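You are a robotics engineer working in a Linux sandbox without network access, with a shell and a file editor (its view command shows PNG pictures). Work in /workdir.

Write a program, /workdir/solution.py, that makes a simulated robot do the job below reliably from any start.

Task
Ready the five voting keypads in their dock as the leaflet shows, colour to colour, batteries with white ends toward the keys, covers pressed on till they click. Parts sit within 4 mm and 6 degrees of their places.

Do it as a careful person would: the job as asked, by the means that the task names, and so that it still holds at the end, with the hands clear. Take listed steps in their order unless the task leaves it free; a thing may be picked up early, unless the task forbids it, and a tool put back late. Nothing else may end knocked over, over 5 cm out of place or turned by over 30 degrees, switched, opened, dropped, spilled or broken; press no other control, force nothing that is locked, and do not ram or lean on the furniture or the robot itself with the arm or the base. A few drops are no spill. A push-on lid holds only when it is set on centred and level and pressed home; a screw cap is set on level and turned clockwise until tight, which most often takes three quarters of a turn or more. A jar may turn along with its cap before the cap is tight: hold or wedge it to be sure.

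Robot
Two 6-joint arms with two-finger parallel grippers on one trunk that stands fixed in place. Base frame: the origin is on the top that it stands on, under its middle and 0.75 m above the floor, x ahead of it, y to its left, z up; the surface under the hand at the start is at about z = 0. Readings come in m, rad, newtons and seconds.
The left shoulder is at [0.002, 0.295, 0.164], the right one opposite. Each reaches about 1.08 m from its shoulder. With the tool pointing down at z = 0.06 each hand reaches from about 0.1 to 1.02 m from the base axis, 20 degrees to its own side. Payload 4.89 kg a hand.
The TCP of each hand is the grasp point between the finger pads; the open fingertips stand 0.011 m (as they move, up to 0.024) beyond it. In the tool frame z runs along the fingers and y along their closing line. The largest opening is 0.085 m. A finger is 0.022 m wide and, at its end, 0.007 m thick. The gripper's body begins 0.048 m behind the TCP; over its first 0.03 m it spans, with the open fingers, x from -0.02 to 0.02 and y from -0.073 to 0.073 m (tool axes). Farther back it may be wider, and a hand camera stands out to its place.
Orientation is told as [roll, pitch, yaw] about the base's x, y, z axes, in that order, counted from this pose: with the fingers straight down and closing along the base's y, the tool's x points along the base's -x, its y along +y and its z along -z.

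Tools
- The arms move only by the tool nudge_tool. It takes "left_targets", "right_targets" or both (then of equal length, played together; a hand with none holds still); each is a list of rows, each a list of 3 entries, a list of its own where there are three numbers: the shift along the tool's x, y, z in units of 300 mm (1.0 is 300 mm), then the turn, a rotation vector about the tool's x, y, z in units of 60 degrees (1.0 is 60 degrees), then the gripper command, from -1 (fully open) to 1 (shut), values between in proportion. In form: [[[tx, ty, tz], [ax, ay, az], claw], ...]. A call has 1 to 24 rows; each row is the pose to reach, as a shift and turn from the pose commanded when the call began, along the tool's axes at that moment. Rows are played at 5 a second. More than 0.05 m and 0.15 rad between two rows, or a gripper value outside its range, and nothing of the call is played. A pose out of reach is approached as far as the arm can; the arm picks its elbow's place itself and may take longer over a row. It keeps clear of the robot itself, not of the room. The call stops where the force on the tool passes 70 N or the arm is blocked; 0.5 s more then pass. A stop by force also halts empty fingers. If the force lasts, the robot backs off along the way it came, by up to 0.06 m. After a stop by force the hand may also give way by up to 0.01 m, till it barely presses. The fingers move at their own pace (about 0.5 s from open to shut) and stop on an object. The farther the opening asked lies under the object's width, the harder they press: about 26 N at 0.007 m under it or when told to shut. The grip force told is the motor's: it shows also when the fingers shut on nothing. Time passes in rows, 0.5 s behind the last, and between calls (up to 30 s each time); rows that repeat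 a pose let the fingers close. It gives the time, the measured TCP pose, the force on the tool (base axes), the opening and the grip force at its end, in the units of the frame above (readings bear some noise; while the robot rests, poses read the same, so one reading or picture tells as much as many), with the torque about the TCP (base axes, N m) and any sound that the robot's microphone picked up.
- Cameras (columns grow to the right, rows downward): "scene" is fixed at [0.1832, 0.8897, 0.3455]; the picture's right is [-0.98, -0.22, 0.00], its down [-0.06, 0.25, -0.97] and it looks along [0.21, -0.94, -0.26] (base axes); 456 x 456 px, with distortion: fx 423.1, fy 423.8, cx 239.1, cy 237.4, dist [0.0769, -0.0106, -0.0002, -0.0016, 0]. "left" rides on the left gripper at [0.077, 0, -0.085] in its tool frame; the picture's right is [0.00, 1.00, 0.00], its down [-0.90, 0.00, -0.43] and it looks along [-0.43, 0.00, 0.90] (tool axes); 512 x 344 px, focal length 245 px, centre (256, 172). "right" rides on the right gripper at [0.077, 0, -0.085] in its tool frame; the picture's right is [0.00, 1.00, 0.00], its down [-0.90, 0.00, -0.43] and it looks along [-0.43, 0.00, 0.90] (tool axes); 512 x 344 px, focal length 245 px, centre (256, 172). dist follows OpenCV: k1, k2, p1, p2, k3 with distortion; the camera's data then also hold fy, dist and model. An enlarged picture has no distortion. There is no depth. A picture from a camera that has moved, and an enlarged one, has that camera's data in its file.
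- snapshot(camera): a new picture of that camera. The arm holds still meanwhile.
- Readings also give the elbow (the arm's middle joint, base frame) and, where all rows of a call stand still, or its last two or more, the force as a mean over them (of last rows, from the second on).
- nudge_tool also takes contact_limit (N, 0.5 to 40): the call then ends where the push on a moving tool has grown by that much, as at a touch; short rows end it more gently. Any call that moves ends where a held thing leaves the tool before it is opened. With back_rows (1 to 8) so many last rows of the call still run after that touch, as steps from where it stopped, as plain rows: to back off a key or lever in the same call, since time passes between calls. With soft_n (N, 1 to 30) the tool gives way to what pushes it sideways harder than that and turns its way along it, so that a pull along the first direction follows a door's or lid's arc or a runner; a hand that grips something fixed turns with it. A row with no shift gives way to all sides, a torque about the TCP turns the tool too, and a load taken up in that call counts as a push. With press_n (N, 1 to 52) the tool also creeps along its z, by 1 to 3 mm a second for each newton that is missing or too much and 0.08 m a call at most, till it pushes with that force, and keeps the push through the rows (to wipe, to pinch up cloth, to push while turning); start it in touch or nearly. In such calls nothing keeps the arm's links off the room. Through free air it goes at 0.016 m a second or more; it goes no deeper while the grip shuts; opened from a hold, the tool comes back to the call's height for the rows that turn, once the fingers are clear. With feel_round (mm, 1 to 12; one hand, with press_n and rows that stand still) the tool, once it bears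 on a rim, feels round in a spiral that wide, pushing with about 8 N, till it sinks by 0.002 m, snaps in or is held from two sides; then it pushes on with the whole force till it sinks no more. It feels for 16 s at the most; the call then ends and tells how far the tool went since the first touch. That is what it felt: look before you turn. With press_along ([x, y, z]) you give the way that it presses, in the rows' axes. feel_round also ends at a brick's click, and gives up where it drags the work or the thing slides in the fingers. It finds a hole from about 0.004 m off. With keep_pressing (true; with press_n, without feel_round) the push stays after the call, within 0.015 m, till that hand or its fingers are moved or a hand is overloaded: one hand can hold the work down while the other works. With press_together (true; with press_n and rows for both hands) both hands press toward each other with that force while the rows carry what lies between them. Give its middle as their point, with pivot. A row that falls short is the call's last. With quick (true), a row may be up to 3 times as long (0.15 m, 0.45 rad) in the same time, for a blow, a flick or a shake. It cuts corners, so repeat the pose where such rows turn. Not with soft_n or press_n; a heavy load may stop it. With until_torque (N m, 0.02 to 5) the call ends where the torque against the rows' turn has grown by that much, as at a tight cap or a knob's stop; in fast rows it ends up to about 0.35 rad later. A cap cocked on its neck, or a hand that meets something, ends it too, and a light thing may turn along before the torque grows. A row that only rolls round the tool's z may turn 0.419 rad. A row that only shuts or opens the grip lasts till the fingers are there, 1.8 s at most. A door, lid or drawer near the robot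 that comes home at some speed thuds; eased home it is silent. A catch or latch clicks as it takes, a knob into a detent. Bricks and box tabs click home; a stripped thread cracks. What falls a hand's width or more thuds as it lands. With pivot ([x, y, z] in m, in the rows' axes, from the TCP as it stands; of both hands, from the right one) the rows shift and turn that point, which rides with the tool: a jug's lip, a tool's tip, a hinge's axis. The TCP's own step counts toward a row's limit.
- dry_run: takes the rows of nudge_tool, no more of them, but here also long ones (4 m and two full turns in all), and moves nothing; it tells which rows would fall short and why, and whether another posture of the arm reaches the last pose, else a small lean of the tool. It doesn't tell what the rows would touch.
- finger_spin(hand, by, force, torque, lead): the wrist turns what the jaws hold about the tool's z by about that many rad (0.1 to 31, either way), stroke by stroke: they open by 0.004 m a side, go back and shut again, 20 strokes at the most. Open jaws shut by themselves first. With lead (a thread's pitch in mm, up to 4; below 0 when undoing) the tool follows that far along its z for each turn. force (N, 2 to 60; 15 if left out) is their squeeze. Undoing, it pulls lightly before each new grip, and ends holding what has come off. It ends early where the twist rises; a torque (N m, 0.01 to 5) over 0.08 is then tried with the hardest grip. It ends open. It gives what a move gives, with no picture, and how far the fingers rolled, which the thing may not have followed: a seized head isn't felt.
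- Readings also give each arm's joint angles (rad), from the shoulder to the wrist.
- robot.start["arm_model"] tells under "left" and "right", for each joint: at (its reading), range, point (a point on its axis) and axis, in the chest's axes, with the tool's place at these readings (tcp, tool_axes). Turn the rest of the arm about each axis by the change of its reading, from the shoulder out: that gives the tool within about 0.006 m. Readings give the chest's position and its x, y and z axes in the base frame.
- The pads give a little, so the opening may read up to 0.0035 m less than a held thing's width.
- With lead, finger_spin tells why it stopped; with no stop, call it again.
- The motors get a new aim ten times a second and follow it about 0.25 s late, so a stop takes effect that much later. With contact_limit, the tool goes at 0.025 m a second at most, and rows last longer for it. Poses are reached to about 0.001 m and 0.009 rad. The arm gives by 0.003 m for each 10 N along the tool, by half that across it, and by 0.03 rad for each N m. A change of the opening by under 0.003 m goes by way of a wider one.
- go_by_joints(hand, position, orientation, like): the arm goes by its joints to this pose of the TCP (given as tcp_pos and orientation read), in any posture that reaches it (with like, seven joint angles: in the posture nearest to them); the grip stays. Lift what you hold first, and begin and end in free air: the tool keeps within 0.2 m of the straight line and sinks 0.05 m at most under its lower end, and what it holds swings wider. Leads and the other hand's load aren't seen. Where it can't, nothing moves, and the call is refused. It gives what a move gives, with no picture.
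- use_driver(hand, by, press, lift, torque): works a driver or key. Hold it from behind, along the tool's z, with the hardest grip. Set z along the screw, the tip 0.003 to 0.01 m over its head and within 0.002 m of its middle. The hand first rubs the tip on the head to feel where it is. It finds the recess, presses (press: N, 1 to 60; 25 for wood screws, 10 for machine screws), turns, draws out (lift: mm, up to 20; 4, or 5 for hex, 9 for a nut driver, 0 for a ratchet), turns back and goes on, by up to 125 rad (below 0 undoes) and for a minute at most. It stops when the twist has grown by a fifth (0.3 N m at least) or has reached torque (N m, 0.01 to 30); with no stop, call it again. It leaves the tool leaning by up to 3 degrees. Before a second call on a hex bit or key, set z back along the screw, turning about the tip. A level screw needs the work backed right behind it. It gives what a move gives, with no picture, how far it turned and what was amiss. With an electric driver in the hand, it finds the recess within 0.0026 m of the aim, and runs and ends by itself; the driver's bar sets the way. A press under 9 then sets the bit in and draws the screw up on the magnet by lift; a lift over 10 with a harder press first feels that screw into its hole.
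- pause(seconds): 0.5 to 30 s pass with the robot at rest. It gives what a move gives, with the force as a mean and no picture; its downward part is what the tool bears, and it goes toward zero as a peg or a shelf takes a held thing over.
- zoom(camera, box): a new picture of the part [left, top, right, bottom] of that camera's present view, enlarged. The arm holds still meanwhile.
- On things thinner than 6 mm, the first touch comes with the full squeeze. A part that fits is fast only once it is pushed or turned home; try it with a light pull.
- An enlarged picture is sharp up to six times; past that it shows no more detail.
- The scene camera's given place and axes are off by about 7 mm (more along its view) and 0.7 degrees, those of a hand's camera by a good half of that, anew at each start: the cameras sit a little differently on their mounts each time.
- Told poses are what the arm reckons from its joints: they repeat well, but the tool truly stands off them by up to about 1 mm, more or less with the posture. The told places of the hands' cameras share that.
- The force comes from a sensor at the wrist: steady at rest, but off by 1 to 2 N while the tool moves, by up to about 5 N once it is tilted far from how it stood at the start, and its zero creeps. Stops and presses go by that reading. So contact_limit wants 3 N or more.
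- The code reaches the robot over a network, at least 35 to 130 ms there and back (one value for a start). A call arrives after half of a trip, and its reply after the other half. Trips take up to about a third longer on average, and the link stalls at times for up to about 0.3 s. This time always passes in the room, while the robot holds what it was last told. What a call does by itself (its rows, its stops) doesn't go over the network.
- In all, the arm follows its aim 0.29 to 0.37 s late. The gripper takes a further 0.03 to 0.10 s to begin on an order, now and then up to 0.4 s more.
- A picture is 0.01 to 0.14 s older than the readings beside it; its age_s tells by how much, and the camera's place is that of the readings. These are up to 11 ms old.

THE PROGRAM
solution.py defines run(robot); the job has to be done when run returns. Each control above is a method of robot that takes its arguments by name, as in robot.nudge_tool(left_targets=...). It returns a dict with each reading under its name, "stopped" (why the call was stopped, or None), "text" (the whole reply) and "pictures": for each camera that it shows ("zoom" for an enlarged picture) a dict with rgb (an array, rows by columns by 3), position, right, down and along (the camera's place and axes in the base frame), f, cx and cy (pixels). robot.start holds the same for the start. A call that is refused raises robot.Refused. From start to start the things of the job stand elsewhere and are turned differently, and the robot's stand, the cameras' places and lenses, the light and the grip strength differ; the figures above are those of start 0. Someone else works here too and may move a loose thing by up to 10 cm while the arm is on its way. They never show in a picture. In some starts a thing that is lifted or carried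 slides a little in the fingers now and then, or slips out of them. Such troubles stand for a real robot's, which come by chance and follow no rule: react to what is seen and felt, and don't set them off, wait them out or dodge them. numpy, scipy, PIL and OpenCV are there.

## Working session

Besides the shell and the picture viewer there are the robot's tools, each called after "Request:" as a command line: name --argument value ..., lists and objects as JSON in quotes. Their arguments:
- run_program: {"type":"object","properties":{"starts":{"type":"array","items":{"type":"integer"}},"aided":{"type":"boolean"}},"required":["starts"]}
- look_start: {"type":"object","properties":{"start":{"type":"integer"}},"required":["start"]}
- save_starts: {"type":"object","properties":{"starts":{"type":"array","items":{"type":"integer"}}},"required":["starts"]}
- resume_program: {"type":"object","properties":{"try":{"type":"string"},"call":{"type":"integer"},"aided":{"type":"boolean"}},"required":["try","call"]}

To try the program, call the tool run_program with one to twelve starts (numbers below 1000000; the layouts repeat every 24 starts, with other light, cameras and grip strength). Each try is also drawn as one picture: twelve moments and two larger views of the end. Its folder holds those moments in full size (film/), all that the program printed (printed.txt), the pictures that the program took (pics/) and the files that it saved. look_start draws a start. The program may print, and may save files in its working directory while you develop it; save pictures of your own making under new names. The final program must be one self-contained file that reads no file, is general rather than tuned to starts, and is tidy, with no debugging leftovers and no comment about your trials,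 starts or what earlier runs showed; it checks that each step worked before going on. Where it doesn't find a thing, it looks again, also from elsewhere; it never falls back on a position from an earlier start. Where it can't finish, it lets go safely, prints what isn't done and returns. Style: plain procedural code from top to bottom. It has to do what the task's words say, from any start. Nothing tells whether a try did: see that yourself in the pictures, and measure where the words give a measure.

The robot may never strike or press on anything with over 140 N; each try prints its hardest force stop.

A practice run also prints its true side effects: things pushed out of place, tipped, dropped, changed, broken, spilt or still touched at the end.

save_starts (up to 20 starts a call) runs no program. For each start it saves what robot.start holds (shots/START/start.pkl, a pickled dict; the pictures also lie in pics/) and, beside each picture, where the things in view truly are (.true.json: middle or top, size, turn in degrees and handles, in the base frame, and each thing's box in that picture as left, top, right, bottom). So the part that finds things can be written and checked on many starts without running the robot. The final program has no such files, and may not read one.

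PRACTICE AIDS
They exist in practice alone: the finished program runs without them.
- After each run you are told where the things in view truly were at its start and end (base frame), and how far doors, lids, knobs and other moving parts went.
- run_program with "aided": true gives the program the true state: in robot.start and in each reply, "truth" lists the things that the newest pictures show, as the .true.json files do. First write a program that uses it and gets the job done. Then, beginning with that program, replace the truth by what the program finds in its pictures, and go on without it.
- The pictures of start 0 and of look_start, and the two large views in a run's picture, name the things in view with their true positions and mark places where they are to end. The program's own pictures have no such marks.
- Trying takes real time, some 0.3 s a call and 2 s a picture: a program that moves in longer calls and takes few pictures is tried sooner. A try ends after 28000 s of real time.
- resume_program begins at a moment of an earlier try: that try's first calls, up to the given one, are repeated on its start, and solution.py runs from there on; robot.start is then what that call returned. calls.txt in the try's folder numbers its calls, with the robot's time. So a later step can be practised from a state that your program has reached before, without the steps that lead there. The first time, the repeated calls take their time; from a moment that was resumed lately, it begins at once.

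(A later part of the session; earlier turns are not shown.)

```bash
cd /workdir && cat src/e_survey.py
```

```text
# ---------------------------------------------------------------- getting to know the table

TABLE_CHART = SimpleNamespace(middle=np.array([0.4, 0]), cell=2 * MM, count=800)


def robot_prisms():
    """The table top, the arms' feet with their shoulders, and the mast that leans back between them."""
    prisms = [TABLE, prism(np.eye(4), 0, 0, 0.12, 0.05), prism(frame((-0.12, 0, 0)), 0.1, 0, 1, 0.03)]
    for arm in world.arms:
        prisms += [prism(level(*arm.foot, 0, 0), 0, 0, 0.03, 0.078), prism(level(*arm.foot, 0, 0), 0, 0, 0.23, 0.062)]
    return prisms


def tall_points(first, second):
    """Corners that show in two views and stand well above the table."""
    grey = [np.uint8(view.value * 250 / view.value.max()) for view in (first, second)]
    here = cv2.goodFeaturesToTrack(grey[0], 700, 0.01, 4, mask=1 - first.hidden)[:, 0]
    guess = np.float32(project(second, on_plane(first, here, 0.1)))
    there, tracked, _ = cv2.calcOpticalFlowPyrLK(*grey, here, guess, winSize=(17, 17), maxLevel=2,
                                                 flags=cv2.OPTFLOW_USE_INITIAL_FLOW)
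    lenses = [np.array([[view.f, 0, view.centre[0]], [0, view.f, view.centre[1]], [0, 0, 1]])
              @ np.linalg.inv(view.pose)[:3] for view in (first, second)]
    points = cv2.triangulatePoints(*lenses, here.T.astype(float), there.T.astype(float)).T
    points = points[:, :3] / points[:, 3:]
    sound = (tracked[:, 0] == 1) & (np.linalg.norm(project(second, points) - there, axis=1) < 1)
    return points[sound & (points[:, 2] > 0.04) & (points[:, 2] < 0.4) & (abs(points[:, :2]) < 1.2).all(axis=1)]


def leaflet_prisms(points):
    """Steps that enclose the sloping sheet on which most of the points lie."""
    best = points[:0]
    for a, b, c in np.random.default_rng(0).choice(points, (300, 3)) if len(points) else ():
        normal = np.cross(b - a, c - a)
        near = abs((points - a) @ normal) < 0.007 * np.linalg.norm(normal)
        if near.sum() > len(best) and abs(normal[2]) < 0.85 * np.linalg.norm(normal):
            best = points[near]
    if len(best) < 30:
        return []
    normal = np.linalg.svd(best - best.mean(axis=0))[2][2]
    normal *= np.sign(normal[2])
    face = level(*best.mean(axis=0)[:2], 0, np.arctan2(-normal[1], -normal[0]))
    run_back = normal[2] / np.hypot(*normal[:2])
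    across = np.sort(carry(np.linalg.inv(face), best)[:, 1])[[1, -2]] + (-0.015, 0.015)
    top = np.sort(best[:, 2])[-2] + 0.025
    back = (top - best[:, 2].mean()) * run_back + 0.05
    prisms = []
    for low in np.arange(0, top, 0.025):
        front = (low - best[:, 2].mean()) * run_back
        prisms.append(prism(face @ frame(((front + back) / 2, across.mean(), 0)),
                            (back - front) / 2, np.ptp(across) / 2, low + 0.025))
    return prisms


def find_leaflet(arm):
    for y, yaw in ((0.08, 0), (-0.1, 0), (0.15, 0.4), (-0.1, -0.4)):
        views = []
        for side in (0.03, -0.03):
            travel(arm, frame((0.4, y + side, 0.4)) @ pointing_down(yaw, -0.5))
            views.append(look(arm))
        prisms = leaflet_prisms(tall_points(*views))
        if prisms:
            return prisms
    return []


def wood_chart(views):
    """The table from above: 1 where it has the warm colour of the boards, -1 where it is bare."""
    warmth, seen = np.sum([from_above(view, view.rgb @ (1, 1, -2) / (view.rgb.sum(axis=2) + 1), TABLE_CHART, BOARD_Z)
                           for view in views], axis=0)
    warmth /= np.maximum(seen, 1)
    warmth -= np.median(warmth[(seen > 0) & (abs(warmth - 0.04) < 0.12)])
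    return np.float32(np.interp(warmth, (-0.1, -0.06, 0.03, 0.1, 0.22, 0.28), (-0.2, -1, -1, 1, 1, 0)) * (seen > 0))


def board_prisms(views):
    """The two wooden boards, as the rectangles of their sizes that cover most wood."""
    wood, prisms = wood_chart(views), []
    for size, pegs in BOARDS:
        _, mean, pose, outline = best_rectangle(wood, TABLE_CHART, size)
        if mean > 0.1:
            prisms.append(prism(pose, size[0] / 2, size[1] / 2, BOARD_Z + pegs))
            cv2.fillConvexPoly(wood, outline, -1)
    return prisms


def fit_camera(arm, views, dock):
    """Fit the camera's place on the hand and the dock's pose together; returns the pose and its agreement."""
    eye, step = arm.eye, np.zeros(12)
    slack = np.array([4 * MM] * 3 + [0.008] * 3 + [0.02, 0.02, 1 * MM, 0.002, 0.002, 0.1])

    def apply(trial):
        arm.eye = shifted(eye, (trial * slack)[:6])
        for view in views:
            view.pose = view.anchor @ arm.eye
        return shifted(dock, (trial * slack)[6:])

    for reach in np.array([14, 9, 5, 2.5, 1.5, 0.8]) * MM:
        pose = apply(step)
        edges = dock_edges() + (bay_edges() if reach < 2 * MM else [])
        matches = [match_edges(view, pose, edges, reach) for view in views]
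        scales = [max(0.25 * reach / pixel_size(view, pose[:3, 3]), 0.5) for view in views]
        step = least_squares(lambda trial: np.r_[robust_gaps(views, apply(trial), matches, scales), trial],
                             step, method="lm").x
    pose = apply(step)
    return pose, np.median([agreement(view, pose, match) for view, match in zip(views, matches)])


def calibrate(arm):
    """Learn how the camera sits on the hand from views of the dock, near, far and from all sides."""
    take_turn(arm)
    for _ in range(3):
        spot, views = carry(world.dock, (TAG_X / 2, 0, SIZE["dock"][2])), []
        plan = ((0, 0.34, 0), (0, 0.19, 0), (1.6, 0.27, 0.35), (3.1, 0.32, 0), (3.1, 0.2, -0.3), (-1.6, 0.25, -0.35))
        tools = [overlook(arm, spot, distance, pointing_down(yaw_of(world.dock) + yaw + extra, pitch))
                 for yaw, distance, pitch in plan for extra in (0, 0.4, -0.4)]
        choices = [[tool for tool in tools[k:k + 3] if roomy(arm, tool)][:1] for k in range(0, len(tools), 3)]
        for tool in sorted(sum(choices, []), key=lambda tool: station_of(arm, tool)[5]):
            if approach(arm, tool):
                views.append(look(arm, carry(world.dock, box_corners(-0.1, 0.08, 0.2, 0.018, 0.018))))
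        rough = dock_in(views)
        if rough is not None:
            eye = arm.eye
            world.dock, quality = fit_camera(arm, views, rough)
            if quality > 0.55:
                arm.mount = np.linalg.inv(views[-1].tool) @ views[-1].pose
                return
            arm.eye = eye
        world.dock = find_dock(sweep(arm))
        take_turn(arm)
    raise Setback(f"the {arm.name} camera could not be set by the dock")


def sweep(arm, shift=0.0):
    """Enlarged views of the arm's half of the table."""
    take_turn(arm)
    arm.opening, views = WIDEST, []
    width, height = arm.picture_size.tolist()
    for x, y, pitch in ((0.36, 0.2, 0.45), (0.54, 0.27, 0.1)):
        travel(arm, frame((x - abs(shift) / 2, arm.side * (y + shift), 0.38)) @ pointing_down(shift, pitch))
        for left in (0, round(0.387 * width)):
            views.append(look(arm, box=[left, 0, left + round(0.613 * width), round(0.613 * height)]))
    return views


def move_dock(pose):
    for thing in world.things:
        if thing.seated:
            thing.pose = pose @ np.linalg.inv(world.dock) @ thing.pose
    world.dock = pose


def find_dock(views):
    """Find the dock in these views, or else in new ones from elsewhere."""
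    tries = [(arm, shift) for shift in (0, -0.15, 0.12) for arm in sorted(world.arms, key=lambda arm: arm is world.busy)]
    while (pose := dock_in(views)) is None:
        if not tries:
            raise Setback("the dock is nowhere to be seen")
        views = views + sweep(*tries.pop(0))
    return pose


def follow_dock(views):
    """Take the dock's place from these views if they show that it has moved."""
    rough = dock_in(views)
    if rough is not None:
        pose, _ = fit_pose(views, "dock", None, rough, (5 * MM, 5 * MM, 0.5 * MM, 0.002, 0.002, 0.05), 6 * MM)
        if np.linalg.norm(offset(world.dock, pose) * (1, 1, 0, 0, 0, 0.15)) > 2 * MM:
            move_dock(pose)


def refit(view, thing):
    """The thing's pose, fitted anew near its known place, or None if it is not there."""
    if thing.fallen:
        slack = (2 * MM, 2 * MM, 0.4 * MM, 1e-4 if thing.kind == "battery" else 0.01, 0.01, 0.03)
        pose, quality = fit_pose([view], thing.kind, thing.colour, thing.pose, slack, 2.5 * MM)
        return pose if quality > 0.55 * thing.quality else None
    found = fit_lying(view, thing.kind, thing.colour, thing.pose)
    if found.quality > 0.55 and (thing.kind != "battery" or white_end_shows(view, found.pose) > 0):
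        return found.pose
    return None


def forget(thing):
    world.things = [other for other in world.things if other is not thing]


def review(views):
    """Follow the dock, and forget the loose things whose places show in full, but without them."""
    follow_dock(views)
    for thing in [thing for thing in world.things if not thing.seated]:
        frame_of_it = around(thing.kind, thing.pose, 4 * MM)
        showing = [view for view in views if in_sight(view, project(view, frame_of_it)).all()]
        if showing and all(refit(view, thing) is None for view in showing):
            forget(thing)


def take_stock(views):
    """Add to the known things those that lie plainly on the table or on the boards."""
    for thing in distinct([thing for view in views for thing in things_in(view) if not on_dock(thing)]):
        if (thing.kind, thing.colour) in missing() and not any(overlap(thing, other) for other in world.things):
            world.things.append(thing)


def missing():
    """Kind and colour of each part whose place is not known."""
    known = world.things + [arm.load.thing for arm in world.arms if arm.load]
    return list((Counter((seat.kind, seat.shade) for seat in world.seats)
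                 - Counter((thing.kind, thing.colour) for thing in known)).elements())


# ---------------------------------------------------------------- finding what lies askew

# Size and middle of a part's coloured patch, and the slants (roll, pitch) from which its fit is begun.
PATCH = {"keypad": ((0.136, 0.05), 0), "cover": ((0.064, 0.05), 0), "battery": ((0.037, 0.014), -6.4 * MM)}
SLANTS = {"keypad": ((0, 0), (0, 0.15), (0, -0.15), (0.3, 0), (-0.3, 0)),
          "cover": ((0, 0), (0, 0.3), (0, -0.3), (0.35, 0), (-0.35, 0)),
          "battery": ((0, 0), (0, 0.3), (0, -0.3), (0, 0.6), (0, -0.6))}


def colour_scores(view, kind, colour):
    """1 where a view has a part's colour and -1 where not; little where a known thing accounts for it."""
    mask = colour_mask(view, colour, HUES[colour][2][1]).astype(np.uint8)
    if kind == "keypad":
        cv2.drawContours(mask, cv2.findContours(mask, cv2.RETR_EXTERNAL, cv2.CHAIN_APPROX_NONE)[0], -1, 1, cv2.FILLED)
    known = np.zeros_like(mask)
    for thing in world.things:
        if (thing.kind, thing.colour) == (kind, colour):
            hide(view, carry(thing.pose, corners(kind)), known)
    for x, y, yaw, half_x, half_y, _, top in world.leaflet:
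        hide(view, carry(level(x, y, 0, yaw), box_corners(-half_x, half_x, half_y, top - 0.025, top)), known)
    return np.float32(np.where(mask, 1 - 0.9 * known, -1))


def likely_spots(views, kind, colour):
    """Places where the views show a patch that may be a missing part, the likeliest first."""
    found, size = [], np.array(PATCH[kind][0]) * 0.85
    for view in views:
        scores, _ = from_above(view, colour_scores(view, kind, colour), TABLE_CHART, 0.02)
        _, mean, pose, _ = best_rectangle(scores, TABLE_CHART, size)
        if mean > 0.4:
            found.append((mean, raised(pose, 0.02)[:3, 3]))
    spots = []
    for _, spot in sorted(found, key=lambda each: -each[0]):
        if all(np.linalg.norm(spot - other) > 0.04 for other in spots):
            spots.append(spot)
    return spots


def fit_fallen(views, kind, colour, spot):
    """Find a part in any pose near a spot from two close views; returns it, or None."""
    (length, width), middle = PATCH[kind]
    chart = SimpleNamespace(middle=spot[:2], cell=MM, count=int((length + 0.1) / MM))
    scores = [colour_scores(view, kind, colour) for view in views]
    starts = []
    for z in np.arange(0, 0.046, 0.004) + SIZE[kind][2] / 2:
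        laid = np.min([from_above(view, image, chart, z)[0] for view, image in zip(views, scores)], axis=0)
        merit, _, pose, _ = best_rectangle(laid, chart, (length, width), 3 * MM)
        starts.append((merit, raised(pose, z)))
    slack = (5 * MM, 5 * MM, 5 * MM, 1e-4 if kind == "battery" else 0.2, 0.2, 0.15)
    best = None
    for (_, start), flip, slant in product(sorted(starts, key=lambda each: -each[0])[:3],
                                           (0,) if kind == "cover" else (0, np.pi), SLANTS[kind]):
        guess = start @ level(0, 0, 0, flip) @ frame(turn=(*slant, 0)) @ frame((-middle, 0, -SIZE[kind][2] / 2))
        pose, _ = fit_pose(views, kind, colour, guess, slack, 6 * MM)
        pose, quality = fit_pose(views, kind, colour, pose, slack, 2 * MM)
        patch = (middle - 0.4 * length, middle + 0.4 * length, -0.3 * width, 0.3 * width, 0.8 * SIZE[kind][2])
        filled = min(patch_values(view, image, pose, *patch).mean() for view, image in zip(views, scores))
        if filled > 0.3 and quality > (best.quality if best else 0.4):
            best = make_thing(kind, colour, pose, quality, fallen=True)
    return best


def hunt(views):
    """Look closely wherever the views show the colour of a missing part."""
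    for kind, colour in missing():
        for spot in likely_spots(views, kind, colour)[:3]:
            half = SIZE[kind][0] / 2 + 0.03
            first = look_at(spot, 0.21, half)
            second = first and look_at(spot, 0.21, half, unlike=first)
            thing = second and fit_fallen([first, second], kind, colour, spot)
            if thing and not any(overlap(thing, other) and kind == other.kind for other in world.things):
                world.things.append(thing)
                break


def survey(shift):
    """Look over the whole table."""
    views = [view for arm in free_arms() for view in sweep(arm, shift)]
    review(views)
    hunt(views)


def learn_table():
    """Find the leaflet, the dock, the boards and the parts, and set both cameras."""
    left, right = world.arms
    take_turn(right)
    station = station_of(right, right.aim)
    travel(right, tool_at(right, (min(station[0], 0.45), station[1], 0.4, 0, 0, station[5])))
    world.leaflet = find_leaflet(right)
    world.fixtures += world.leaflet
    views = sweep(right)
    world.dock = find_dock(views)
    calibrate(right)
    calibrate(left)
    views += sweep(left)
    for view in views:
        view.pose = view.anchor @ view.arm.eye
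    world.boards = board_prisms(views)
    take_stock(views)
    hunt(views)
```

```bash
cd /workdir && cat src/f_pick.py
```

```text
# ---------------------------------------------------------------- picking up and putting down

# Where along its length a part may be held, and how high over its underside the fingertips then stand (mm).
HOLDS = {"keypad": (12, 22, 35, 52, -20, -50), "cover": (0, 10, -10, 19, -19), "battery": (0, 7, -7, 14, -14)}
TIP_HEIGHTS = {"keypad": (12, 8, 4), "cover": (2.6, 4.3, 6), "battery": (2.6, 4.3, 6, 7.5, 9.5, 11)}
HOVER, CARRYING_HEIGHT = 0.07, 0.045


def grips(kind):
    """Ways to hold a thing, the plainest first. Only from a plain hold can it be set in its place."""
    sideways = [(x, 0, 0, abs(x - HOLDS[kind][0]) / 12) for x in HOLDS[kind]]
    endways = [(0, y, np.pi / 2, 1.5 + abs(y) / 8) for y in (0, 2.5, -2.5, 5, -5, 7.5, -7.5) if kind != "keypad"]
    holds = [*product(sideways, (0, 0.2, -0.2, 0.4, -0.4, 0.6, -0.6), TIP_HEIGHTS[kind][:3]),
             *product(endways, (0,), TIP_HEIGHTS[kind]), *product(endways[:1], (0.4, -0.4), TIP_HEIGHTS[kind][:1])]
    found = []
    for ((x, y, yaw, cost), tilt, low), flip in product(holds, (0, np.pi)):
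        width, odd = SIZE[kind][0 if yaw else 1], abs(low - TIP_HEIGHTS[kind][0])
        plain = not (yaw or tilt) and odd < 2 and (kind != "keypad" or 0 < x < 40)
        pad = np.clip(-tilt / 0.6, -1, 1) * 6 * MM
        lift = low * MM + (11 * MM - abs(pad)) * abs(np.sin(tilt))
        tool = frame((x * MM, y * MM, lift)) @ pointing_down(yaw + flip, tilt) @ frame((-pad, 0, -tip_length(width)))
        if kind != "keypad" or x > 0 or lift < SHOULDER_Z - 4 * MM:
            found.append(SimpleNamespace(tool=tool, width=width, plain=plain,
                                         depth=(SIZE[kind][2] + (6 - low) * MM) / np.cos(tilt),
                                         cost=cost + 6 * abs(tilt) + flip / 10 + odd / 5))
    return sorted(found, key=lambda grip: grip.cost)


def hover_over(tool):
    return tool @ frame((0, 0, -HOVER))


def room_at(tool, width, prisms):
    """How much room the hand has round a thing at best, and at which opening."""
    shut = min(clearance(pose, hand_shape(width), prisms) for pose in (tool, hover_over(tool)))
    return max((min(shut, clearance(tool, hand_shape(width + 2 * gap), prisms), gap), width + 2 * gap)
               for gap in (7 * MM, 5 * MM, 3 * MM))


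def best_plan(thing, pose, seat, limit=np.inf, without=None):
    """The cheapest way under limit to take up a thing that lies at pose, or None."""
    best, prisms = None, obstacles(thing, without)
    worry = min(sum(np.linalg.norm((failed - pose)[:2, 3]) < 0.03 for _, failed in world.balked) / 2, 3)
    for grip, arm in product(world.grips[thing.kind], world.arms):
        cost = grip.cost + worry + (0 if grip.plain else 6) + (0 if arm is world.busy else 1.2)
        tool = pose @ grip.tool
        if cost >= limit or not (fits(arm, tool) and fits(arm, hover_over(tool))):
            continue
        room, opening = room_at(tool, grip.width, prisms)
        cost += max(5 - room / MM, 0) ** 2 / 2
        if room > 0 and cost < limit:
            direct = grip.plain and seat is not None and can_set(arm, seat, grip)
            cost += 6 if grip.plain and not direct else 0
            if cost < limit:
                limit, best = cost, SimpleNamespace(arm=arm, thing=thing, seat=seat, grip=grip, opening=opening,
                                                    room=room, direct=direct, cost=cost)
    return best


def pick(plan):
    """Take up a thing. Returns False, with nothing touched, where the plan needs to be made anew."""
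    arm, thing, grip = plan.arm, plan.thing, plan.grip
    take_turn(arm)
    arm.opening, tool = plan.opening, thing.pose @ grip.tool
    world.spot = thing.pose[:3, 3]
    if not approach(arm, hover_over(tool), tool, raised(tool, CARRYING_HEIGHT)):
        return False
    pose = refit(look(arm, around(thing.kind, thing.pose, 0.025)), thing)
    if pose is None:
        forget(thing)
        raise Setback(f"the {name_of(thing)} is not where it was")
    thing.pose, tool = pose, pose @ grip.tool
    if not within_reach(arm, tool) or room_at(tool, grip.width, obstacles(thing))[0] < min(plan.room - MM, 2.5 * MM):
        return False
    straight(arm, tool @ frame((0, 0, -grip.depth)))
    correct(arm, tool @ frame((0, 0, -grip.depth)), np.clip(plan.room / 3, 0.5 * MM, 1.2 * MM))
    width = set_fingers(arm, SHUT) if feel_way(arm, tool, 6) < 2.5 * MM else 0
    forget(thing)
    if not -4.5 * MM < width - grip.width < 2.5 * MM:
        world.balked.append((arm, tool))
        set_fingers(arm, plan.opening)
        straight(arm, hover_over(tool), rest=0)
        raise Setback(f"the {name_of(thing)} was not gripped")
    slip = offset(tool, tool_pose(arm))
    in_hand = frame((-slip[0], 0, -slip[2])) @ np.linalg.inv(grip.tool)
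    arm.load = SimpleNamespace(thing=thing, width=width, in_hand=in_hand)
    rise(arm, max(CARRYING_HEIGHT, pose[2, 3] + 0.02))
    return True


def see_load(arm):
    """Measure how the thing sits between the fingers, where it may have slid or tipped."""
    load = arm.load
    kind, colour = load.thing.kind, load.thing.colour
    view = look(arm, around(kind, tool_pose(arm) @ load.in_hand, 0.012), at_load=True)
    loose = 3 if load.thing.fallen else 1
    slack = np.array([3 * MM, 0.4 * MM, 0.8 * MM * loose, 1e-4 if kind == "battery" else 0.01, 0.05, 0.008])
    pose, quality = fit_pose([view], kind, colour, view.tool @ load.in_hand, slack, 2.5 * MM)
    if quality < SURE[kind]:
        pads = frame((0, 0, tip_length(load.width) - 4 * MM))
        for along, down, pitch in product((0, 5, -5, 11, -11), (0, 4), (0, 0.15, -0.15, 0.3, -0.3)):
            slid = pads @ frame((along * MM, 0, down * MM), (0, pitch, 0)) @ np.linalg.inv(pads)
            other = fit_pose([view], kind, colour, view.tool @ slid @ load.in_hand, slack, 4 * MM)
            if other[1] > quality + 0.04:
                pose, quality = other
    if quality < SURE[kind] - 0.25:
        raise Setback(f"the {name_of(load.thing)} does not show between the fingers")
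    load.in_hand = np.linalg.inv(view.tool) @ pose


def let_go(arm):
    """Open just enough to free the thing; returns it."""
    load, arm.load = arm.load, None
    set_fingers(arm, load.width + 9 * MM)
    return load.thing


def free_spots(arm):
    """Level places with room all round where the arm can put down what it holds, the nearest first."""
    load, prisms = arm.load, obstacles()
    half_x, half_y, _ = SIZE[load.thing.kind] / 2
    outline = np.array([(x, y, 2 * MM, 0) for x in np.linspace(-half_x, half_x, 9) for y in (-half_y, 0, half_y)])
    fingers, now = hand_shape(load.width + 0.01), arm.aim @ load.in_hand
    places = sorted(product(np.arange(0.15, 0.62, 0.025), np.arange(-0.42, 0.42, 0.025)),
                    key=lambda place: np.linalg.norm(place - now[:2, 3]))
    for place in places:
        height = BOARD_Z * (level_gaps(np.array([place]), np.array(world.boards + [TABLE]))[:-1] < 0).any()
        if clearance(frame((*place, height)), np.array([(0, 0, 2 * MM, 0)]), prisms) < half_y + 0.015:
            continue
        for turn in np.radians([0, 30, -30, 60, -60, 90, -90, 135, -135, 180]):
            pose = level(*place, height, yaw_of(now) + turn)
            tool = pose @ np.linalg.inv(load.in_hand)
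            tool = raised(tool, max(height + 1.5 * MM - carry(tool, fingers[:, :3])[:, 2].min(), 0))
            if (clearance(pose, outline, prisms) > 0.015 and fits(arm, tool) and fits(arm, raised(tool, 0.05))
                    and clearance(raised(tool, 3 * MM), fingers, prisms) > 4 * MM
                    and not resting(load.thing.kind, pose)[1]):
                yield pose, tool


def set_aside(arm, seat=None):
    """Put the held thing down; given its seat, where it can be taken up with a plain grip."""
    thing = arm.load.thing
    for pose, tool in free_spots(arm):
        if seat and best_plan(thing, pose, seat, 3) is None or not approach(arm, raised(tool, 0.05), tool):
            continue
        world.spot = pose[:3, 3]
        straight(arm, raised(tool, 0.018), rest=0)
        feel_way(arm, raised(tool, -6 * MM), 4)
        check_hold(arm)
        let_go(arm)
        world.things.append(make_thing(thing.kind, thing.colour, pose, 1, fallen=False))
        rise(arm, 0.06)
        return
    raise Setback(f"there is no room to put the {name_of(thing)} down")
```

```bash
cd /workdir && cat src/g_place.py src/z_run.py
```

```text
# ---------------------------------------------------------------- setting in

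ENTRY = {"keypad": 10 * MM, "cover": 4.2 * MM, "battery": 4 * MM}  # how far a part sinks from its first touch
HOME_TOP = {"cover": 25.8 * MM, "battery": 18.2 * MM}  # over the keypad's underside


def bay_seat(colour):
    return next(seat for seat in world.seats if seat.kind == "keypad" and seat.colour == colour)


def bay_pose(colour):
    return world.dock @ frame((BAY_X, BAY_Y[colour], BAY_FLOOR))


def seat_pose(seat):
    """Where a part is to end: in the bay of a colour, or on the keypad in that bay."""
    if seat.kind == "keypad":
        return bay_pose(seat.colour)
    height = SHOULDER_Z if seat.kind == "cover" else WELL_FLOOR
    return bay_seat(seat.colour).thing.pose @ frame((WELL_X, seat.side * SLOT_Y, height))


def release_pose(seat, in_hand):
    """The tool pose at which a part is let go. A battery drops in, as the fingers stay above the rim."""
    tool = seat_pose(seat) @ np.linalg.inv(in_hand)
    if seat.kind == "battery":
        tips = carry(tool, hand_shape(2 * BATTERY_R)[:, :3])
        tool = raised(tool, BAY_FLOOR + NECK_Z + 1.2 * MM - tips[:, 2].min())
    return tool


def lookout_for(arm, seat, tool):
    """A pose, turned like tool, from which the seat shows past the thing in the hand."""
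    bay = bay_pose(seat.colour)
    if seat.kind != "keypad":
        return overlook(arm, carry(bay, (WELL_X + 8 * MM, 0, NECK_Z)), 0.145, tool)
    from_tags = tool[:3, 0] @ bay[:3, 0] < 0
    return overlook(arm, carry(bay, (TAG_X - BAY_X + 0.055 * from_tags, 0, 0.01)), 0.162, tool)


def can_set(arm, seat, grip):
    tool = release_pose(seat, np.linalg.inv(grip.tool))
    return fits(arm, tool) and fits(arm, lookout_for(arm, seat, tool))


def fit_near(view, kind, colour, guess, slack):
    """Fit a thing that should lie at guess, seeking more widely if it does not."""
    pose, quality = fit_pose([view], kind, colour, guess, slack, 2.5 * MM)
    if quality < 0.7:
        wide = fit_pose([view], kind, colour, guess, np.multiply(slack, (2, 2, 1, 1, 1, 3)), 7 * MM)
        return max((pose, quality), wide, key=lambda fit: fit[1])
    return pose, quality


def see_dock(arm, colour):
    """Measure the dock anew round one bay."""
    view = look(arm, carry(bay_pose(colour), box_corners(-0.095, 0, 0.115, 0.01, 0.01)))
    for thing in world.things:
        if thing.seated and thing.kind == "keypad":
            hide(view, carry(thing.pose, box_corners(-0.069, 0.071, 0.028, 0.009, SHOULDER_Z)))
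            hide(view, carry(thing.pose, box_corners(-0.003, 0.071, 0.028, 0.009, 0.028)))
    pose, quality = fit_near(view, "empty dock", None, world.dock, (3 * MM, 3 * MM, 0.7 * MM, 0.002, 0.002, 0.01))
    if quality < 0.5:
        raise Setback("the dock is not where it was")
    move_dock(pose)


def see_keypad(arm, colour):
    """Measure a keypad in its bay anew. One that twice fails to show there counts as not seated."""
    seat = bay_seat(colour)
    view = look(arm, around("keypad", seat.thing.pose, 8 * MM))
    guess = level(*seat.thing.pose[:2, 3], bay_pose(colour)[2, 3], yaw_of(seat.thing.pose))
    pose, quality = fit_near(view, "keypad", colour, guess, (2 * MM, 2 * MM, 0.7 * MM, 0.003, 0.003, 0.02))
    seat.doubts = seat.doubts + 1 if quality < 0.5 else 0
    if seat.doubts > 1:
        for other in world.seats:
            if other.colour == colour:
                forget(other.thing)
                other.thing, other.doubts = None, 0
    if quality < 0.5:
        raise Setback(f"the {colour} keypad is not where it was")
    drift = (pose - bay_pose(colour))[:2, 3]
    if np.linalg.norm(drift) > 2.5 * MM:
        move_dock(frame((*drift, 0)) @ world.dock)
    seat.thing.pose = pose


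def lower_in(arm, seat):
    """Line the held part up with its seat and lower it; returns whether it went all the way in."""
    see_load(arm)
    (see_dock if seat.kind == "keypad" else see_keypad)(arm, seat.colour)
    goal = release_pose(seat, arm.load.in_hand)
    brink = raised(goal, ENTRY[seat.kind] + 2.5 * MM)
    follow(arm, line(arm.aim, raised(goal, 0.028), 0.03) + line(raised(goal, 0.028), brink))
    correct(arm, brink, 0.7 * MM)

    def short():
        check_hold(arm)
        return tool_pose(arm)[2, 3] - goal[2, 3]

    arm.snapped = False
    feel_way(arm, raised(goal, 0 if seat.kind == "battery" else -4 * MM), 5)
    if seat.kind == "battery":
        if short() < 1.8 * MM:
            correct(arm, goal, 0.7 * MM)
        return arm.snapped or short() < 1.8 * MM
    if short() < -3 * MM:
        raise Setback(f"nothing holds the {name_of(arm.load.thing)} up in its seat")
    for radius in (1.5 * MM, 2.5 * MM):
        if short() > 3 * MM and not arm.snapped:
            wiggle(arm, radius)
    if seat.kind == "cover" and (arm.snapped or short() < 3.5 * MM):
        press(arm, 16)
    return short() < 3 * MM or arm.snapped and seat.kind == "cover"


def pusher_pose(seat, flip):
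    """The tool pose at which the shut fingertips rest on a battery or cover that is home."""
    keypad = bay_seat(seat.colour).thing.pose
    x, y, _ = carry(keypad, (WELL_X, 0.8 * seat.side * SLOT_Y, 0))
    return frame((x, y, BAY_FLOOR + HOME_TOP[seat.kind] + tip_length(SHUT))) @ pointing_down(yaw_of(keypad) + flip)


def push_home(arm, goal):
    """Press a part home with the shut fingertips, from above it; returns whether it sits."""
    arm.opening = SHUT
    straight(arm, raised(goal, 0.017))
    if feel_way(arm, raised(goal, -1 * MM), 3) > 0.017:
        return False
    press(arm, 14)
    return abs(tool_pose(arm)[2, 3] - goal[2, 3]) < (2.7 * MM if arm.snapped else 1.5 * MM)


def occupy(seat, thing):
    forget(thing)
    thing.pose, thing.seated, seat.thing = seat_pose(seat), True, thing
    world.things.append(thing)


def set_in(arm, seat):
    """Bring the held part to its seat and make it fast there."""
    world.spot, seat.pressed = seat_pose(seat)[:3, 3], False
    for _ in range(3):
        goal = release_pose(seat, arm.load.in_hand)
        if not approach(arm, lookout_for(arm, seat, goal), goal):
            return set_aside(arm, seat)
        if lower_in(arm, seat):
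            break
        rise(arm, CARRYING_HEIGHT)
    else:
        raise Setback(f"the {name_of(arm.load.thing)} does not go in")
    thing, fast = let_go(arm), True
    if seat.kind == "battery" or seat.kind == "cover" and not arm.snapped:
        rise(arm, 0.044)
        fast = push_home(arm, pusher_pose(seat, np.pi * (arm.aim[:3, 0] @ world.dock[:3, 0] > 0)))
    rise(arm, 0.07)
    if not fast:
        raise Setback(f"the {name_of(thing)} did not click in")
    occupy(seat, thing)


def lies_in(thing, seat):
    """Whether a part has come to lie in a seat, though maybe not pressed home."""
    half_x, half_y, half_z = SIZE[thing.kind] / 2
    marks = box_corners(-half_x, half_x, half_y, half_z, half_z)
    room = {"keypad": (3, 3, 3), "cover": (3, 3, 7), "battery": (4, 4, 10)}[thing.kind]
    return any((abs(carry(np.linalg.inv(seat_pose(seat)) @ thing.pose @ level(0, 0, 0, flip), marks) - marks)
                < np.array(room) * MM).all() for flip in ((0, np.pi) if thing.kind == "cover" else (0,)))


def settle(seat, thing):
    """Make a part fast in the seat that it lies in already."""
    world.spot, seat.pressed = thing.pose[:3, 3], True
    if seat.kind == "keypad":
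        return occupy(seat, thing)
    for arm, goal in product(free_arms(), [pusher_pose(seat, flip) for flip in (0, np.pi)]):
        if fits(arm, goal):
            take_turn(arm)
            arm.opening, arm.snapped = SHUT, False
            if approach(arm, raised(goal, 0.045), goal):
                forget(thing)
                fast = push_home(arm, goal)
                rise(arm, 0.07)
                if not fast:
                    raise Setback(f"the {name_of(thing)} did not click in")
                return occupy(seat, thing)


# ---------------------------------------------------------------- the job

STEPS = (("keypad", 0), ("battery", 1), ("battery", -1), ("cover", 0))  # as in the leaflet: part and slot
TRIES = 9  # for each seat


def make_seat(kind, colour, side):
    return SimpleNamespace(kind=kind, colour=colour, side=side, shade="teal" if kind == "battery" else colour,
                           thing=None, tries=0, doubts=0, pressed=False)


def open_seats():
    """The empty seats under which all is in place, in the order of the leaflet."""
    under = {"keypad": (), "battery": ("keypad",), "cover": ("keypad", "battery")}
    return [seat for seat in world.seats if seat.thing is None and seat.tries < TRIES and all(
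        other.thing for other in world.seats if other.colour == seat.colour and other.kind in under[seat.kind])]


def matches(seats):
    """Each of these seats with each loose part that belongs in it."""
    return [(seat, thing) for seat, thing in product(seats, world.things)
            if (thing.kind, thing.colour) == (seat.kind, seat.shade) and not thing.seated]


def next_plan(seats):
    """The easiest move toward filling one of these seats, or None. What lies on the dock goes first."""
    pairs = matches(seats)
    for chosen, limit in (([pair for pair in pairs if on_dock(pair[1])], np.inf), (pairs, 8), (pairs, np.inf)):
        best = None
        for seat, thing in chosen:
            best = best_plan(thing, thing.pose, seat, best.cost if best else limit) or best
        if best:
            return best
    return None


def clearing_plan(seats):
    """A move that takes away a neighbour which keeps the fingers from a part, or None."""
    for (seat, thing), other in product(matches(seats), world.things):
        near = other is not thing and not other.seated and np.linalg.norm((other.pose - thing.pose)[:2, 3]) < 0.14
        if near and best_plan(thing, thing.pose, seat, without=other) and (plan := best_plan(other, other.pose, None)):
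            return plan
    return None


def advance():
    """Make the next move of the job."""
    seats = open_seats()
    for seat, thing in matches(seats):
        if not seat.pressed and lies_in(thing, seat):
            return settle(seat, thing)
    due = seats[:1] if seats[0].kind == "battery" else [seat for seat in seats if seat.kind == seats[0].kind]
    plan = next_plan(due) or clearing_plan(due)
    if plan is None:
        shift = (0, -0.12, 0.12)[due[0].tries // 3]
        for seat in due:
            seat.tries += 3
        world.balked = []
        for _, thing in matches(due):
            forget(thing)
        survey(shift)
    elif pick(plan):
        (plan.seat or due[0]).tries += 1
        (set_in if plan.direct else set_aside)(plan.arm, plan.seat)


def recover():
    """After a setback, get the working hand up and free, and see what lies where."""
    arm = world.busy
    rise(arm, 0.07)
    for spot in (world.spot, world.dock[:3, 3]):
        view = look_at(np.r_[spot[:2], 0], 0.42, 0.2)
        if view:
            review([view])
        if arm.load:
            set_aside(arm)
        if view:
            hunt([view])
        if not missing():
            break


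def clear_hands():
    """Put down what is still held, and lift the working hand well clear."""
    arm = world.busy
    try:
        if arm.load:
            set_aside(arm)
    except Setback:
        if arm.load:
            feel_way(arm, raised(arm.aim, -arm.aim[2, 3]), 4)
            let_go(arm)
    rise(arm, 0.15)


def run(robot):
    world.robot, world.reply = robot, robot.start
    world.arms = [make_arm("left", 1), make_arm("right", -1)]
    world.fixtures, world.boards, world.things, world.balked, world.dock = robot_prisms(), [], [], [], None
    world.grips = {kind: grips(kind) for kind in HOLDS}
    world.seats = [make_seat(kind, colour, side) for kind, side in STEPS for colour in COLOURS]
    try:
        learn_table()
        setbacks, troubled = 0, False
        for _ in range(250):
            if setbacks > 30 or not open_seats():
                break
            try:
                recover() if troubled else advance()
                troubled = False
            except Setback as setback:
                print(f"Setback: {setback}.")
                setbacks, troubled = setbacks + 1, True
        clear_hands()
    except Setback as setback:
        print(f"Gave up: {setback}.")
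    undone = [f"{seat.kind} for the {seat.colour} bay" for seat in world.seats if seat.thing is None]
    print("Not done: " + ", ".join(undone) + "." if undone else "All five keypads are ready in their dock.")
```

```bash
cd /workdir && cat dev/ed.py dev/sum.py dev/trace.py dev/drop.py dev/rep.py && ls runs | tail -12
```

```text
def sub(path, old, new, count=1):
    path='/workdir/'+path
    s=open(path).read()
    assert old in s, (path, old)
    open(path,'w').write(s.replace(old,new,count))
def cut(path, start, end, new):
    path='/workdir/'+path
    s=open(path).read()
    i=s.index(start); j=s.index(end,i) if end else len(s)
    open(path,'w').write(s[:i]+new+s[j:])
H,G,V,A,S,P,L,Z=['src/%s.py'%n for n in 'a_head b_geom c_vision d_arms e_survey f_pick g_place z_run'.split()]
# sum.py RUN_DIR... : only the unusual lines of the notes
import sys,re
for d in sys.argv[1:]:
    print('=====',d); dry=0; out=[]
    for l in open(d+'/notes.txt'):
        l=l.rstrip()
        if 'DRY' in l: dry+=1; continue
        m=re.search(r' q ([01]\.\d\d)/',l)
        odd=any(k in l for k in ('FORCED','Setback','Gave','SPOTS','FALLEN','SETTLE','SURVEY','FETCH','WIGGLE','NOT LOW','left the tool','Traceback','Error','Not done','ASIDE'))
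        if m and float(m[1])<0.72 and 'picked False' not in l: odd=True
        if 'PICK' in l and float(re.search(r'room (-?[\d.]+)',l)[1])<3: odd=True
        if 'stop/sound' in l and 'None snap' not in l and 'as much' not in l: odd=True
        if not odd: continue
        l=re.sub(r' dock \(.*| t=\d+|PRINT |direct ','',l); l=re.sub(r'\s+',' ',l)
        out.append((('(%d dry) '%dry) if dry else '')+l[:150]); dry=0
    print('\n'.join(out[:70]))
_print=print
def print(*a): note('PRINT',*a); _print(*a)
def wrap_(name,before=None,after=None):
    f=globals()[name]
    def g(*a,**k):
        c=before(*a,**k) if before else None
        r=f(*a,**k)
        if after: after(r,c,*a,**k)
        return r
    globals()[name]=g
QS=[0]
wrap_('fit_pose',after=lambda r,c,*a,**k:QS.append(r[1]))
wrap_('look',after=lambda r,c,*a,**k:QS.__setitem__(slice(None),[0]))
def tipz(arm): return 'tipz %.1f'%(1000*(tool_pose(arm)[2,3]-tip_length(reading(arm,'grip_width'))))
def Q(): return 'q %.2f/%d'%(max(QS),len(QS)-1)
wrap_('pick',lambda p:(note('PICK',name_of(p.thing),'->',p.seat and (p.seat.colour,p.seat.side),p.arm.name,'cost %.1f room %.1f'%(p.cost,p.room*1000),'direct' if p.direct else 'FETCH','fallen' if p.thing.fallen else '',mm(p.thing.pose),'grip',mm(p.grip.tool),'t=%.0f'%world.reply['clock']),p.thing.pose)[1],
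      lambda r,c,p:note('  picked',r,offset(c,p.thing.pose)*1000,Q(),'w %.1f'%(p.arm.load.width*1000) if r else ''))
wrap_('see_load',lambda arm:arm.load.in_hand,lambda r,c,arm:note('  inhand',offset(c,arm.load.in_hand)*1000,Q()))
wrap_('see_dock',lambda *a:world.dock,lambda r,c,*a:note('  dock',offset(c,world.dock)*1000,Q()))
wrap_('see_keypad',lambda a,col:bay_seat(col).thing.pose,lambda r,c,a,col:note('  keypad',offset(c,bay_seat(col).thing.pose)*1000,Q()))
wrap_('feel_way',after=lambda r,c,arm,goal,lim:note('   felt',offset(goal,tool_pose(arm))[:3]*1000,reading(arm,'contact_force'),tipz(arm),'touch' if world.reply['stopped'] else '',world.reply.get('heard','')))
wrap_('press',lambda arm,*a,**k:tool_pose(arm),lambda r,c,arm,f,**k:note('   press',f,offset(c,tool_pose(arm))[:3]*1000,reading(arm,'contact_force'),tipz(arm),world.reply.get('heard','')))
wrap_('wiggle',lambda arm,*a,**k:tool_pose(arm),lambda r,c,arm,f,**k:note('   WIGGLE',f,offset(c,tool_pose(arm))[:3]*1000,reading(arm,'contact_force'),tipz(arm),world.reply.get('heard','')))
wrap_('lower_in',after=lambda r,c,*a:r or note('  NOT LOWERED'))
wrap_('set_aside',lambda *a:note('ASIDE'),lambda r,c,*a:note('  aside at',world.spot*1000))
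wrap_('feasible',after=lambda r,c,*a:r or note('  DRY',LOG[-1][2]['text'][:150]))
wrap_('approach',after=lambda r,c,a,g,*b:r or note('  NO APPROACH',a.name,mm(g)))
wrap_('take_stock',after=lambda r,c,v:note('STOCK missing',missing(),'dock',mm(world.dock)))
wrap_('review',after=lambda r,c,v:note('REVIEW missing',missing(),'dock',mm(world.dock)))
wrap_('likely_spots',after=lambda r,c,v,k,col:note(' SPOTS',k,col,np.array(r)*1000))
wrap_('fit_fallen',after=lambda r,c,v,k,col,s:note(' FALLEN',k,col,r and (mm(r.pose),'%.2f'%r.quality),Q()))
wrap_('settle',lambda s,t:note('SETTLE',s.kind,s.colour,s.side))
wrap_('survey',lambda s:note('SURVEY',s))
wrap_('calibrate',lambda arm:arm.eye,lambda r,c,arm:note('CAL',arm.name,offset(c,arm.eye)*1000,mm(world.dock)))
wrap_('find_leaflet',after=lambda r,c,arm:note('LEAFLET',np.round(r[0],3).tolist() if r else None,len(r)))
CAP=globals().get('CAP',1000)
class Capped(Exception): pass
def cap_(*a):
    if len(LOG)>CAP: raise Capped()
wrap_('advance',cap_); wrap_('recover',cap_)
run=logged(run)
# forced drops: opens the fingers at a random row of the carry
CAP=1300
RNG=None; DROPS={'keypad':2,'battery':5,'cover':3}; ARMED=[False]
_follow=follow; _set_in=set_in
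def set_in(arm,seat):
    global RNG
    if RNG is None: RNG=np.random.default_rng(int(abs(world.robot.start['left_tcp_pos'][0]+world.dock[0,3])*1e6))
    ARMED[0]=DROPS[seat.kind]>0 and RNG.random()<0.55
    try: return _set_in(arm,seat)
    finally: ARMED[0]=False
def follow(arm,poses,rest=2):
    if ARMED[0] and arm.load and rest==3:
        ARMED[0]=False; DROPS[arm.load.thing.kind]-=1
        poses=(poses+poses[-1:]*3)
        k=int(RNG.integers(max(1,len(poses)//3),len(poses)))
        if k>18: play(arm,poses[:k-12]); poses=poses[k-12:]; k=12
        part=(poses+poses[-1:]*3)[:k+2]
        rows=rows_to(arm,part); key=list(rows)[0]
        for row in rows[key][k:]: row[2]=float(np.clip(1-2*(arm.load.width+0.012)/WIDEST,-1,1))
        world.reply=world.robot.nudge_tool(**rows); arm.aim=part[-1].copy()
        note('FORCED DROP',name_of(arm.load.thing),'at',mm(part[k]@arm.load.in_hand),world.reply.get('heard'))
        play(arm,[arm.aim]*2); check_hold(arm)
        note('  still held'); return _follow(arm,poses[k+2:] or poses[-1:],rest)
    return _follow(arm,poses,rest)
# replay a run offline with the solution of that run, recording the best fit_pose call per picture (light records)
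import sys,pickle,time
def replay(d,upto=None,hook=None):
    G={}
    exec(open(d+'/solution.py').read().split('# ======== dev only')[0],G)
    R=Replay(d,upto); del R.log[R.upto:]
    best={}
    f=G['fit_pose']
    def g(views,kind,colour,guess,slack,reach=0.003):
        r=f(views,kind,colour,guess,slack,reach); v=views[0]; caller=sys._getframe(1).f_code.co_name
        key=(v.index,kind,colour,tuple(np.round(r[0][:2,3]/0.03)) if caller=='fit_lying' else 0)
        if key not in best or r[1]>best[key]['q'] or caller=='fit_lying':
            best[key]=dict(run=d,i=v.index,pic=v.pic,vpose=v.pose,hidden=np.packbits(v.hidden),tool=v.tool,arm=v.arm.name,kind=kind,colour=colour,guess=guess,pose=r[0],q=r[1],caller=caller)
        return r
    G['fit_pose']=g
    mv=G['make_view']
    def mv2(picture,pose):
        v=mv(picture,pose); v.index=R.i-1; v.pic=picture; return v
    G['make_view']=mv2
    G['print']=lambda *a:None
    if hook: hook(G,R)
    try: G['run'](R)
    except End as e: print('end',e,R.i)
    for f in best.values():
        if f['caller']=='see_load':
            for j in range(f['i'],0,-1):
                n,k,r=R.log[j]
                if n=='nudge_tool' and 'contact_limit' in k:
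                    r=R.log[j+1][2]; f['gp']=frame(r[f['arm']+'_tcp_pos'],Rotation.from_euler('xyz',r[f['arm']+'_orientation']).as_rotvec())@DOWN; break
    return G,list(best.values())
def view_of(f):
    v=make_view(f['pic'],f['vpose']); v.hidden=np.unpackbits(f['hidden'])[:v.hue.size].reshape(v.hue.shape).copy(); v.tool=f['tool']; return v
014_start51
014_start52
014_start53
015_start51
015_start53
015_start56
016_start73
016_start86
016_start95
017_start74
017_start81
017_start86
```

```bash
cd /workdir && awk '$1>=205 && $1<=300' runs/017_start81/notes.txt | cut -c1-220 | head -70; cat dev/off.py
```

```text
import sys,pickle,json,time,glob
exec(''.join(open(f).read() for f in sorted(glob.glob('/workdir/src/[a-y]_*.py'))))
np.set_printoptions(precision=3,suppress=True,linewidth=200)
def told(p):
    T=np.eye(4); T[:3,:3]=Rotation.from_matrix(np.array([p['right'],p['down'],p['along']]).T).as_matrix(); T[:3,3]=p['position']; return T
def truth(s):
    th={}
    for c in ['scene','left','right']:
        for t in json.load(open(f'/workdir/shots/{s%24}/pics/000_{c}.true.json'))['things']: th[(t['name'],tuple(t['centre']))]=t
    return list(th.values())
def canvas(view,gain=1.5,sc=1):
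    return cv2.resize(np.clip(view.rgb*gain,0,255).astype(np.uint8),None,fx=sc,fy=sc,interpolation=cv2.INTER_CUBIC)
def paint(im,view,kind,colour,pose,text='',col=(255,0,255)):
    sc=im.shape[1]/view.hue.shape[1]
    for sh,rows in edges_of(kind,colour,view,pose):
        px=project(view,carry(pose,rows[:,:3]))
        for q in (px[in_sight(view,px)]+.5)*sc-.5: cv2.circle(im,tuple(np.round(q*16).astype(int).tolist()),12,col,-1,cv2.LINE_AA,4)
    if text: cv2.putText(im,text,tuple((project(view,carry(pose,(.025,0,.01)))*sc).astype(int).tolist()),0,.4,(255,255,0),1)
class End(Exception): pass
class Replay:
    class Refused(Exception): pass
    def __init__(s,d,upto=None):
        s.start,s.log=pickle.load(open(d+'/log.pkl','rb')); s.i=0; s.upto=upto or len(s.log)
    def __getattr__(s,n):
        def g(**k):
            if s.i>=s.upto: raise End()
            m,kk,r=s.log[s.i]; s.i+=1
            if m!=n: raise End('diverged at %d: %s vs %s'%(s.i-1,m,n))
            return r
        return g
def mm(T): 
    return '(%.1f %.1f %.1f|%.1f %.1f %.1f)'%(*T[:3,3]*1000,*np.degrees(Rotation.from_matrix(T[:3,:3]).as_euler('xyz')))
def pics(d):
    st,L=pickle.load(open(d+'/log.pkl','rb'))
    return [(i,list(r['pictures'].values())[0]) for i,(n,k,r) in enumerate(L) if n in('zoom','snapshot')]
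def sheet(ims,cols,out='/workdir/tmp/a.png',sc=1):
    ims=list(ims)
    while len(ims)%cols: ims.append(ims[0]*0)
    im=np.vstack([np.hstack(ims[i:i+cols]) for i in range(0,len(ims),cols)])[...,::-1]
    cv2.imwrite(out,im if sc==1 else cv2.resize(im,None,fx=sc,fy=sc,interpolation=cv2.INTER_AREA if sc<1 else cv2.INTER_CUBIC))
def label(im,t):
    im=np.ascontiguousarray(im); cv2.putText(im,str(t),(4,16),0,.55,(0,255,255),2); return im
```

```bash
cd /workdir && head -5 runs/017_start81/notes.txt | cut -c1-200; grep -n "" runs/017_start81/notes.txt | sed -n 1,400p | awk -F'[][]' '{print}' | grep -E "^[0-9]+:.?(2[1-9][0-9]|30[0-9]) " | cut -c1-230 | head -60; cat dev/logger.py
```

```text
[8] LEAFLET [0.733, 0.17, 0.186, 0.101, 0.218, 0.0, 0.025] 11
[28] CAL right [-0.5   3.39  3.66  2.02 -1.72 -0.92] (328.8 60.8 -0.9|-0.0 0.3 -2.5)
[50] CAL left [-2.88 -1.61  2.17  3.67 -0.52  1.66] (329.0 61.0 -1.0|-0.0 0.3 -2.7)
[56] STOCK missing [] dock (329.0 61.0 -1.0|-0.0 0.3 -2.7)
[56] PICK red keypad -> ('red', 0) left cost 0.0 room 7.0 direct  (476.8 365.6 8.1|-0.1 -0.1 -91.9) grip (12.0 0.0 33.0|180.0 0.0 180.0) t=95


# ======== dev only
import pickle, time, traceback, sys
np.set_printoptions(precision=2, suppress=True, linewidth=200)
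LOG=[]; NOTES=[]
def note(*a):
    s=' '.join(str(x) for x in a); NOTES.append('[%d] '%len(LOG)+s)
def mm(T): 
    return '(%.1f %.1f %.1f|%.1f %.1f %.1f)'%(*T[:3,3]*1000,*np.degrees(Rotation.from_matrix(T[:3,:3]).as_euler('xyz')))
class Proxy:
    def __init__(s,r): s._r=r; s.start=r.start; s.Refused=r.Refused
    def __getattr__(s,n):
        f=getattr(s._r,n)
        def g(**k):
            r=f(**k); LOG.append((n,k,r))
            if r.get('heard') or (r.get('stopped') and 'as much as was asked' not in r['stopped']):
                note('   stop/sound:',r['stopped'],r.get('heard'))
            return r
        return g
def logged(main):
    def run(robot):
        t=time.time()
        try: main(Proxy(robot))
        except Exception: note(traceback.format_exc()); print(traceback.format_exc()[-600:])
        finally:
            pickle.dump((robot.start,LOG),open('log.pkl','wb')); open('notes.txt','w').write('\n'.join(NOTES)+'\n')
            print('real %.0f s, calls %d'%(time.time()-t,len(LOG)))
    return run
```

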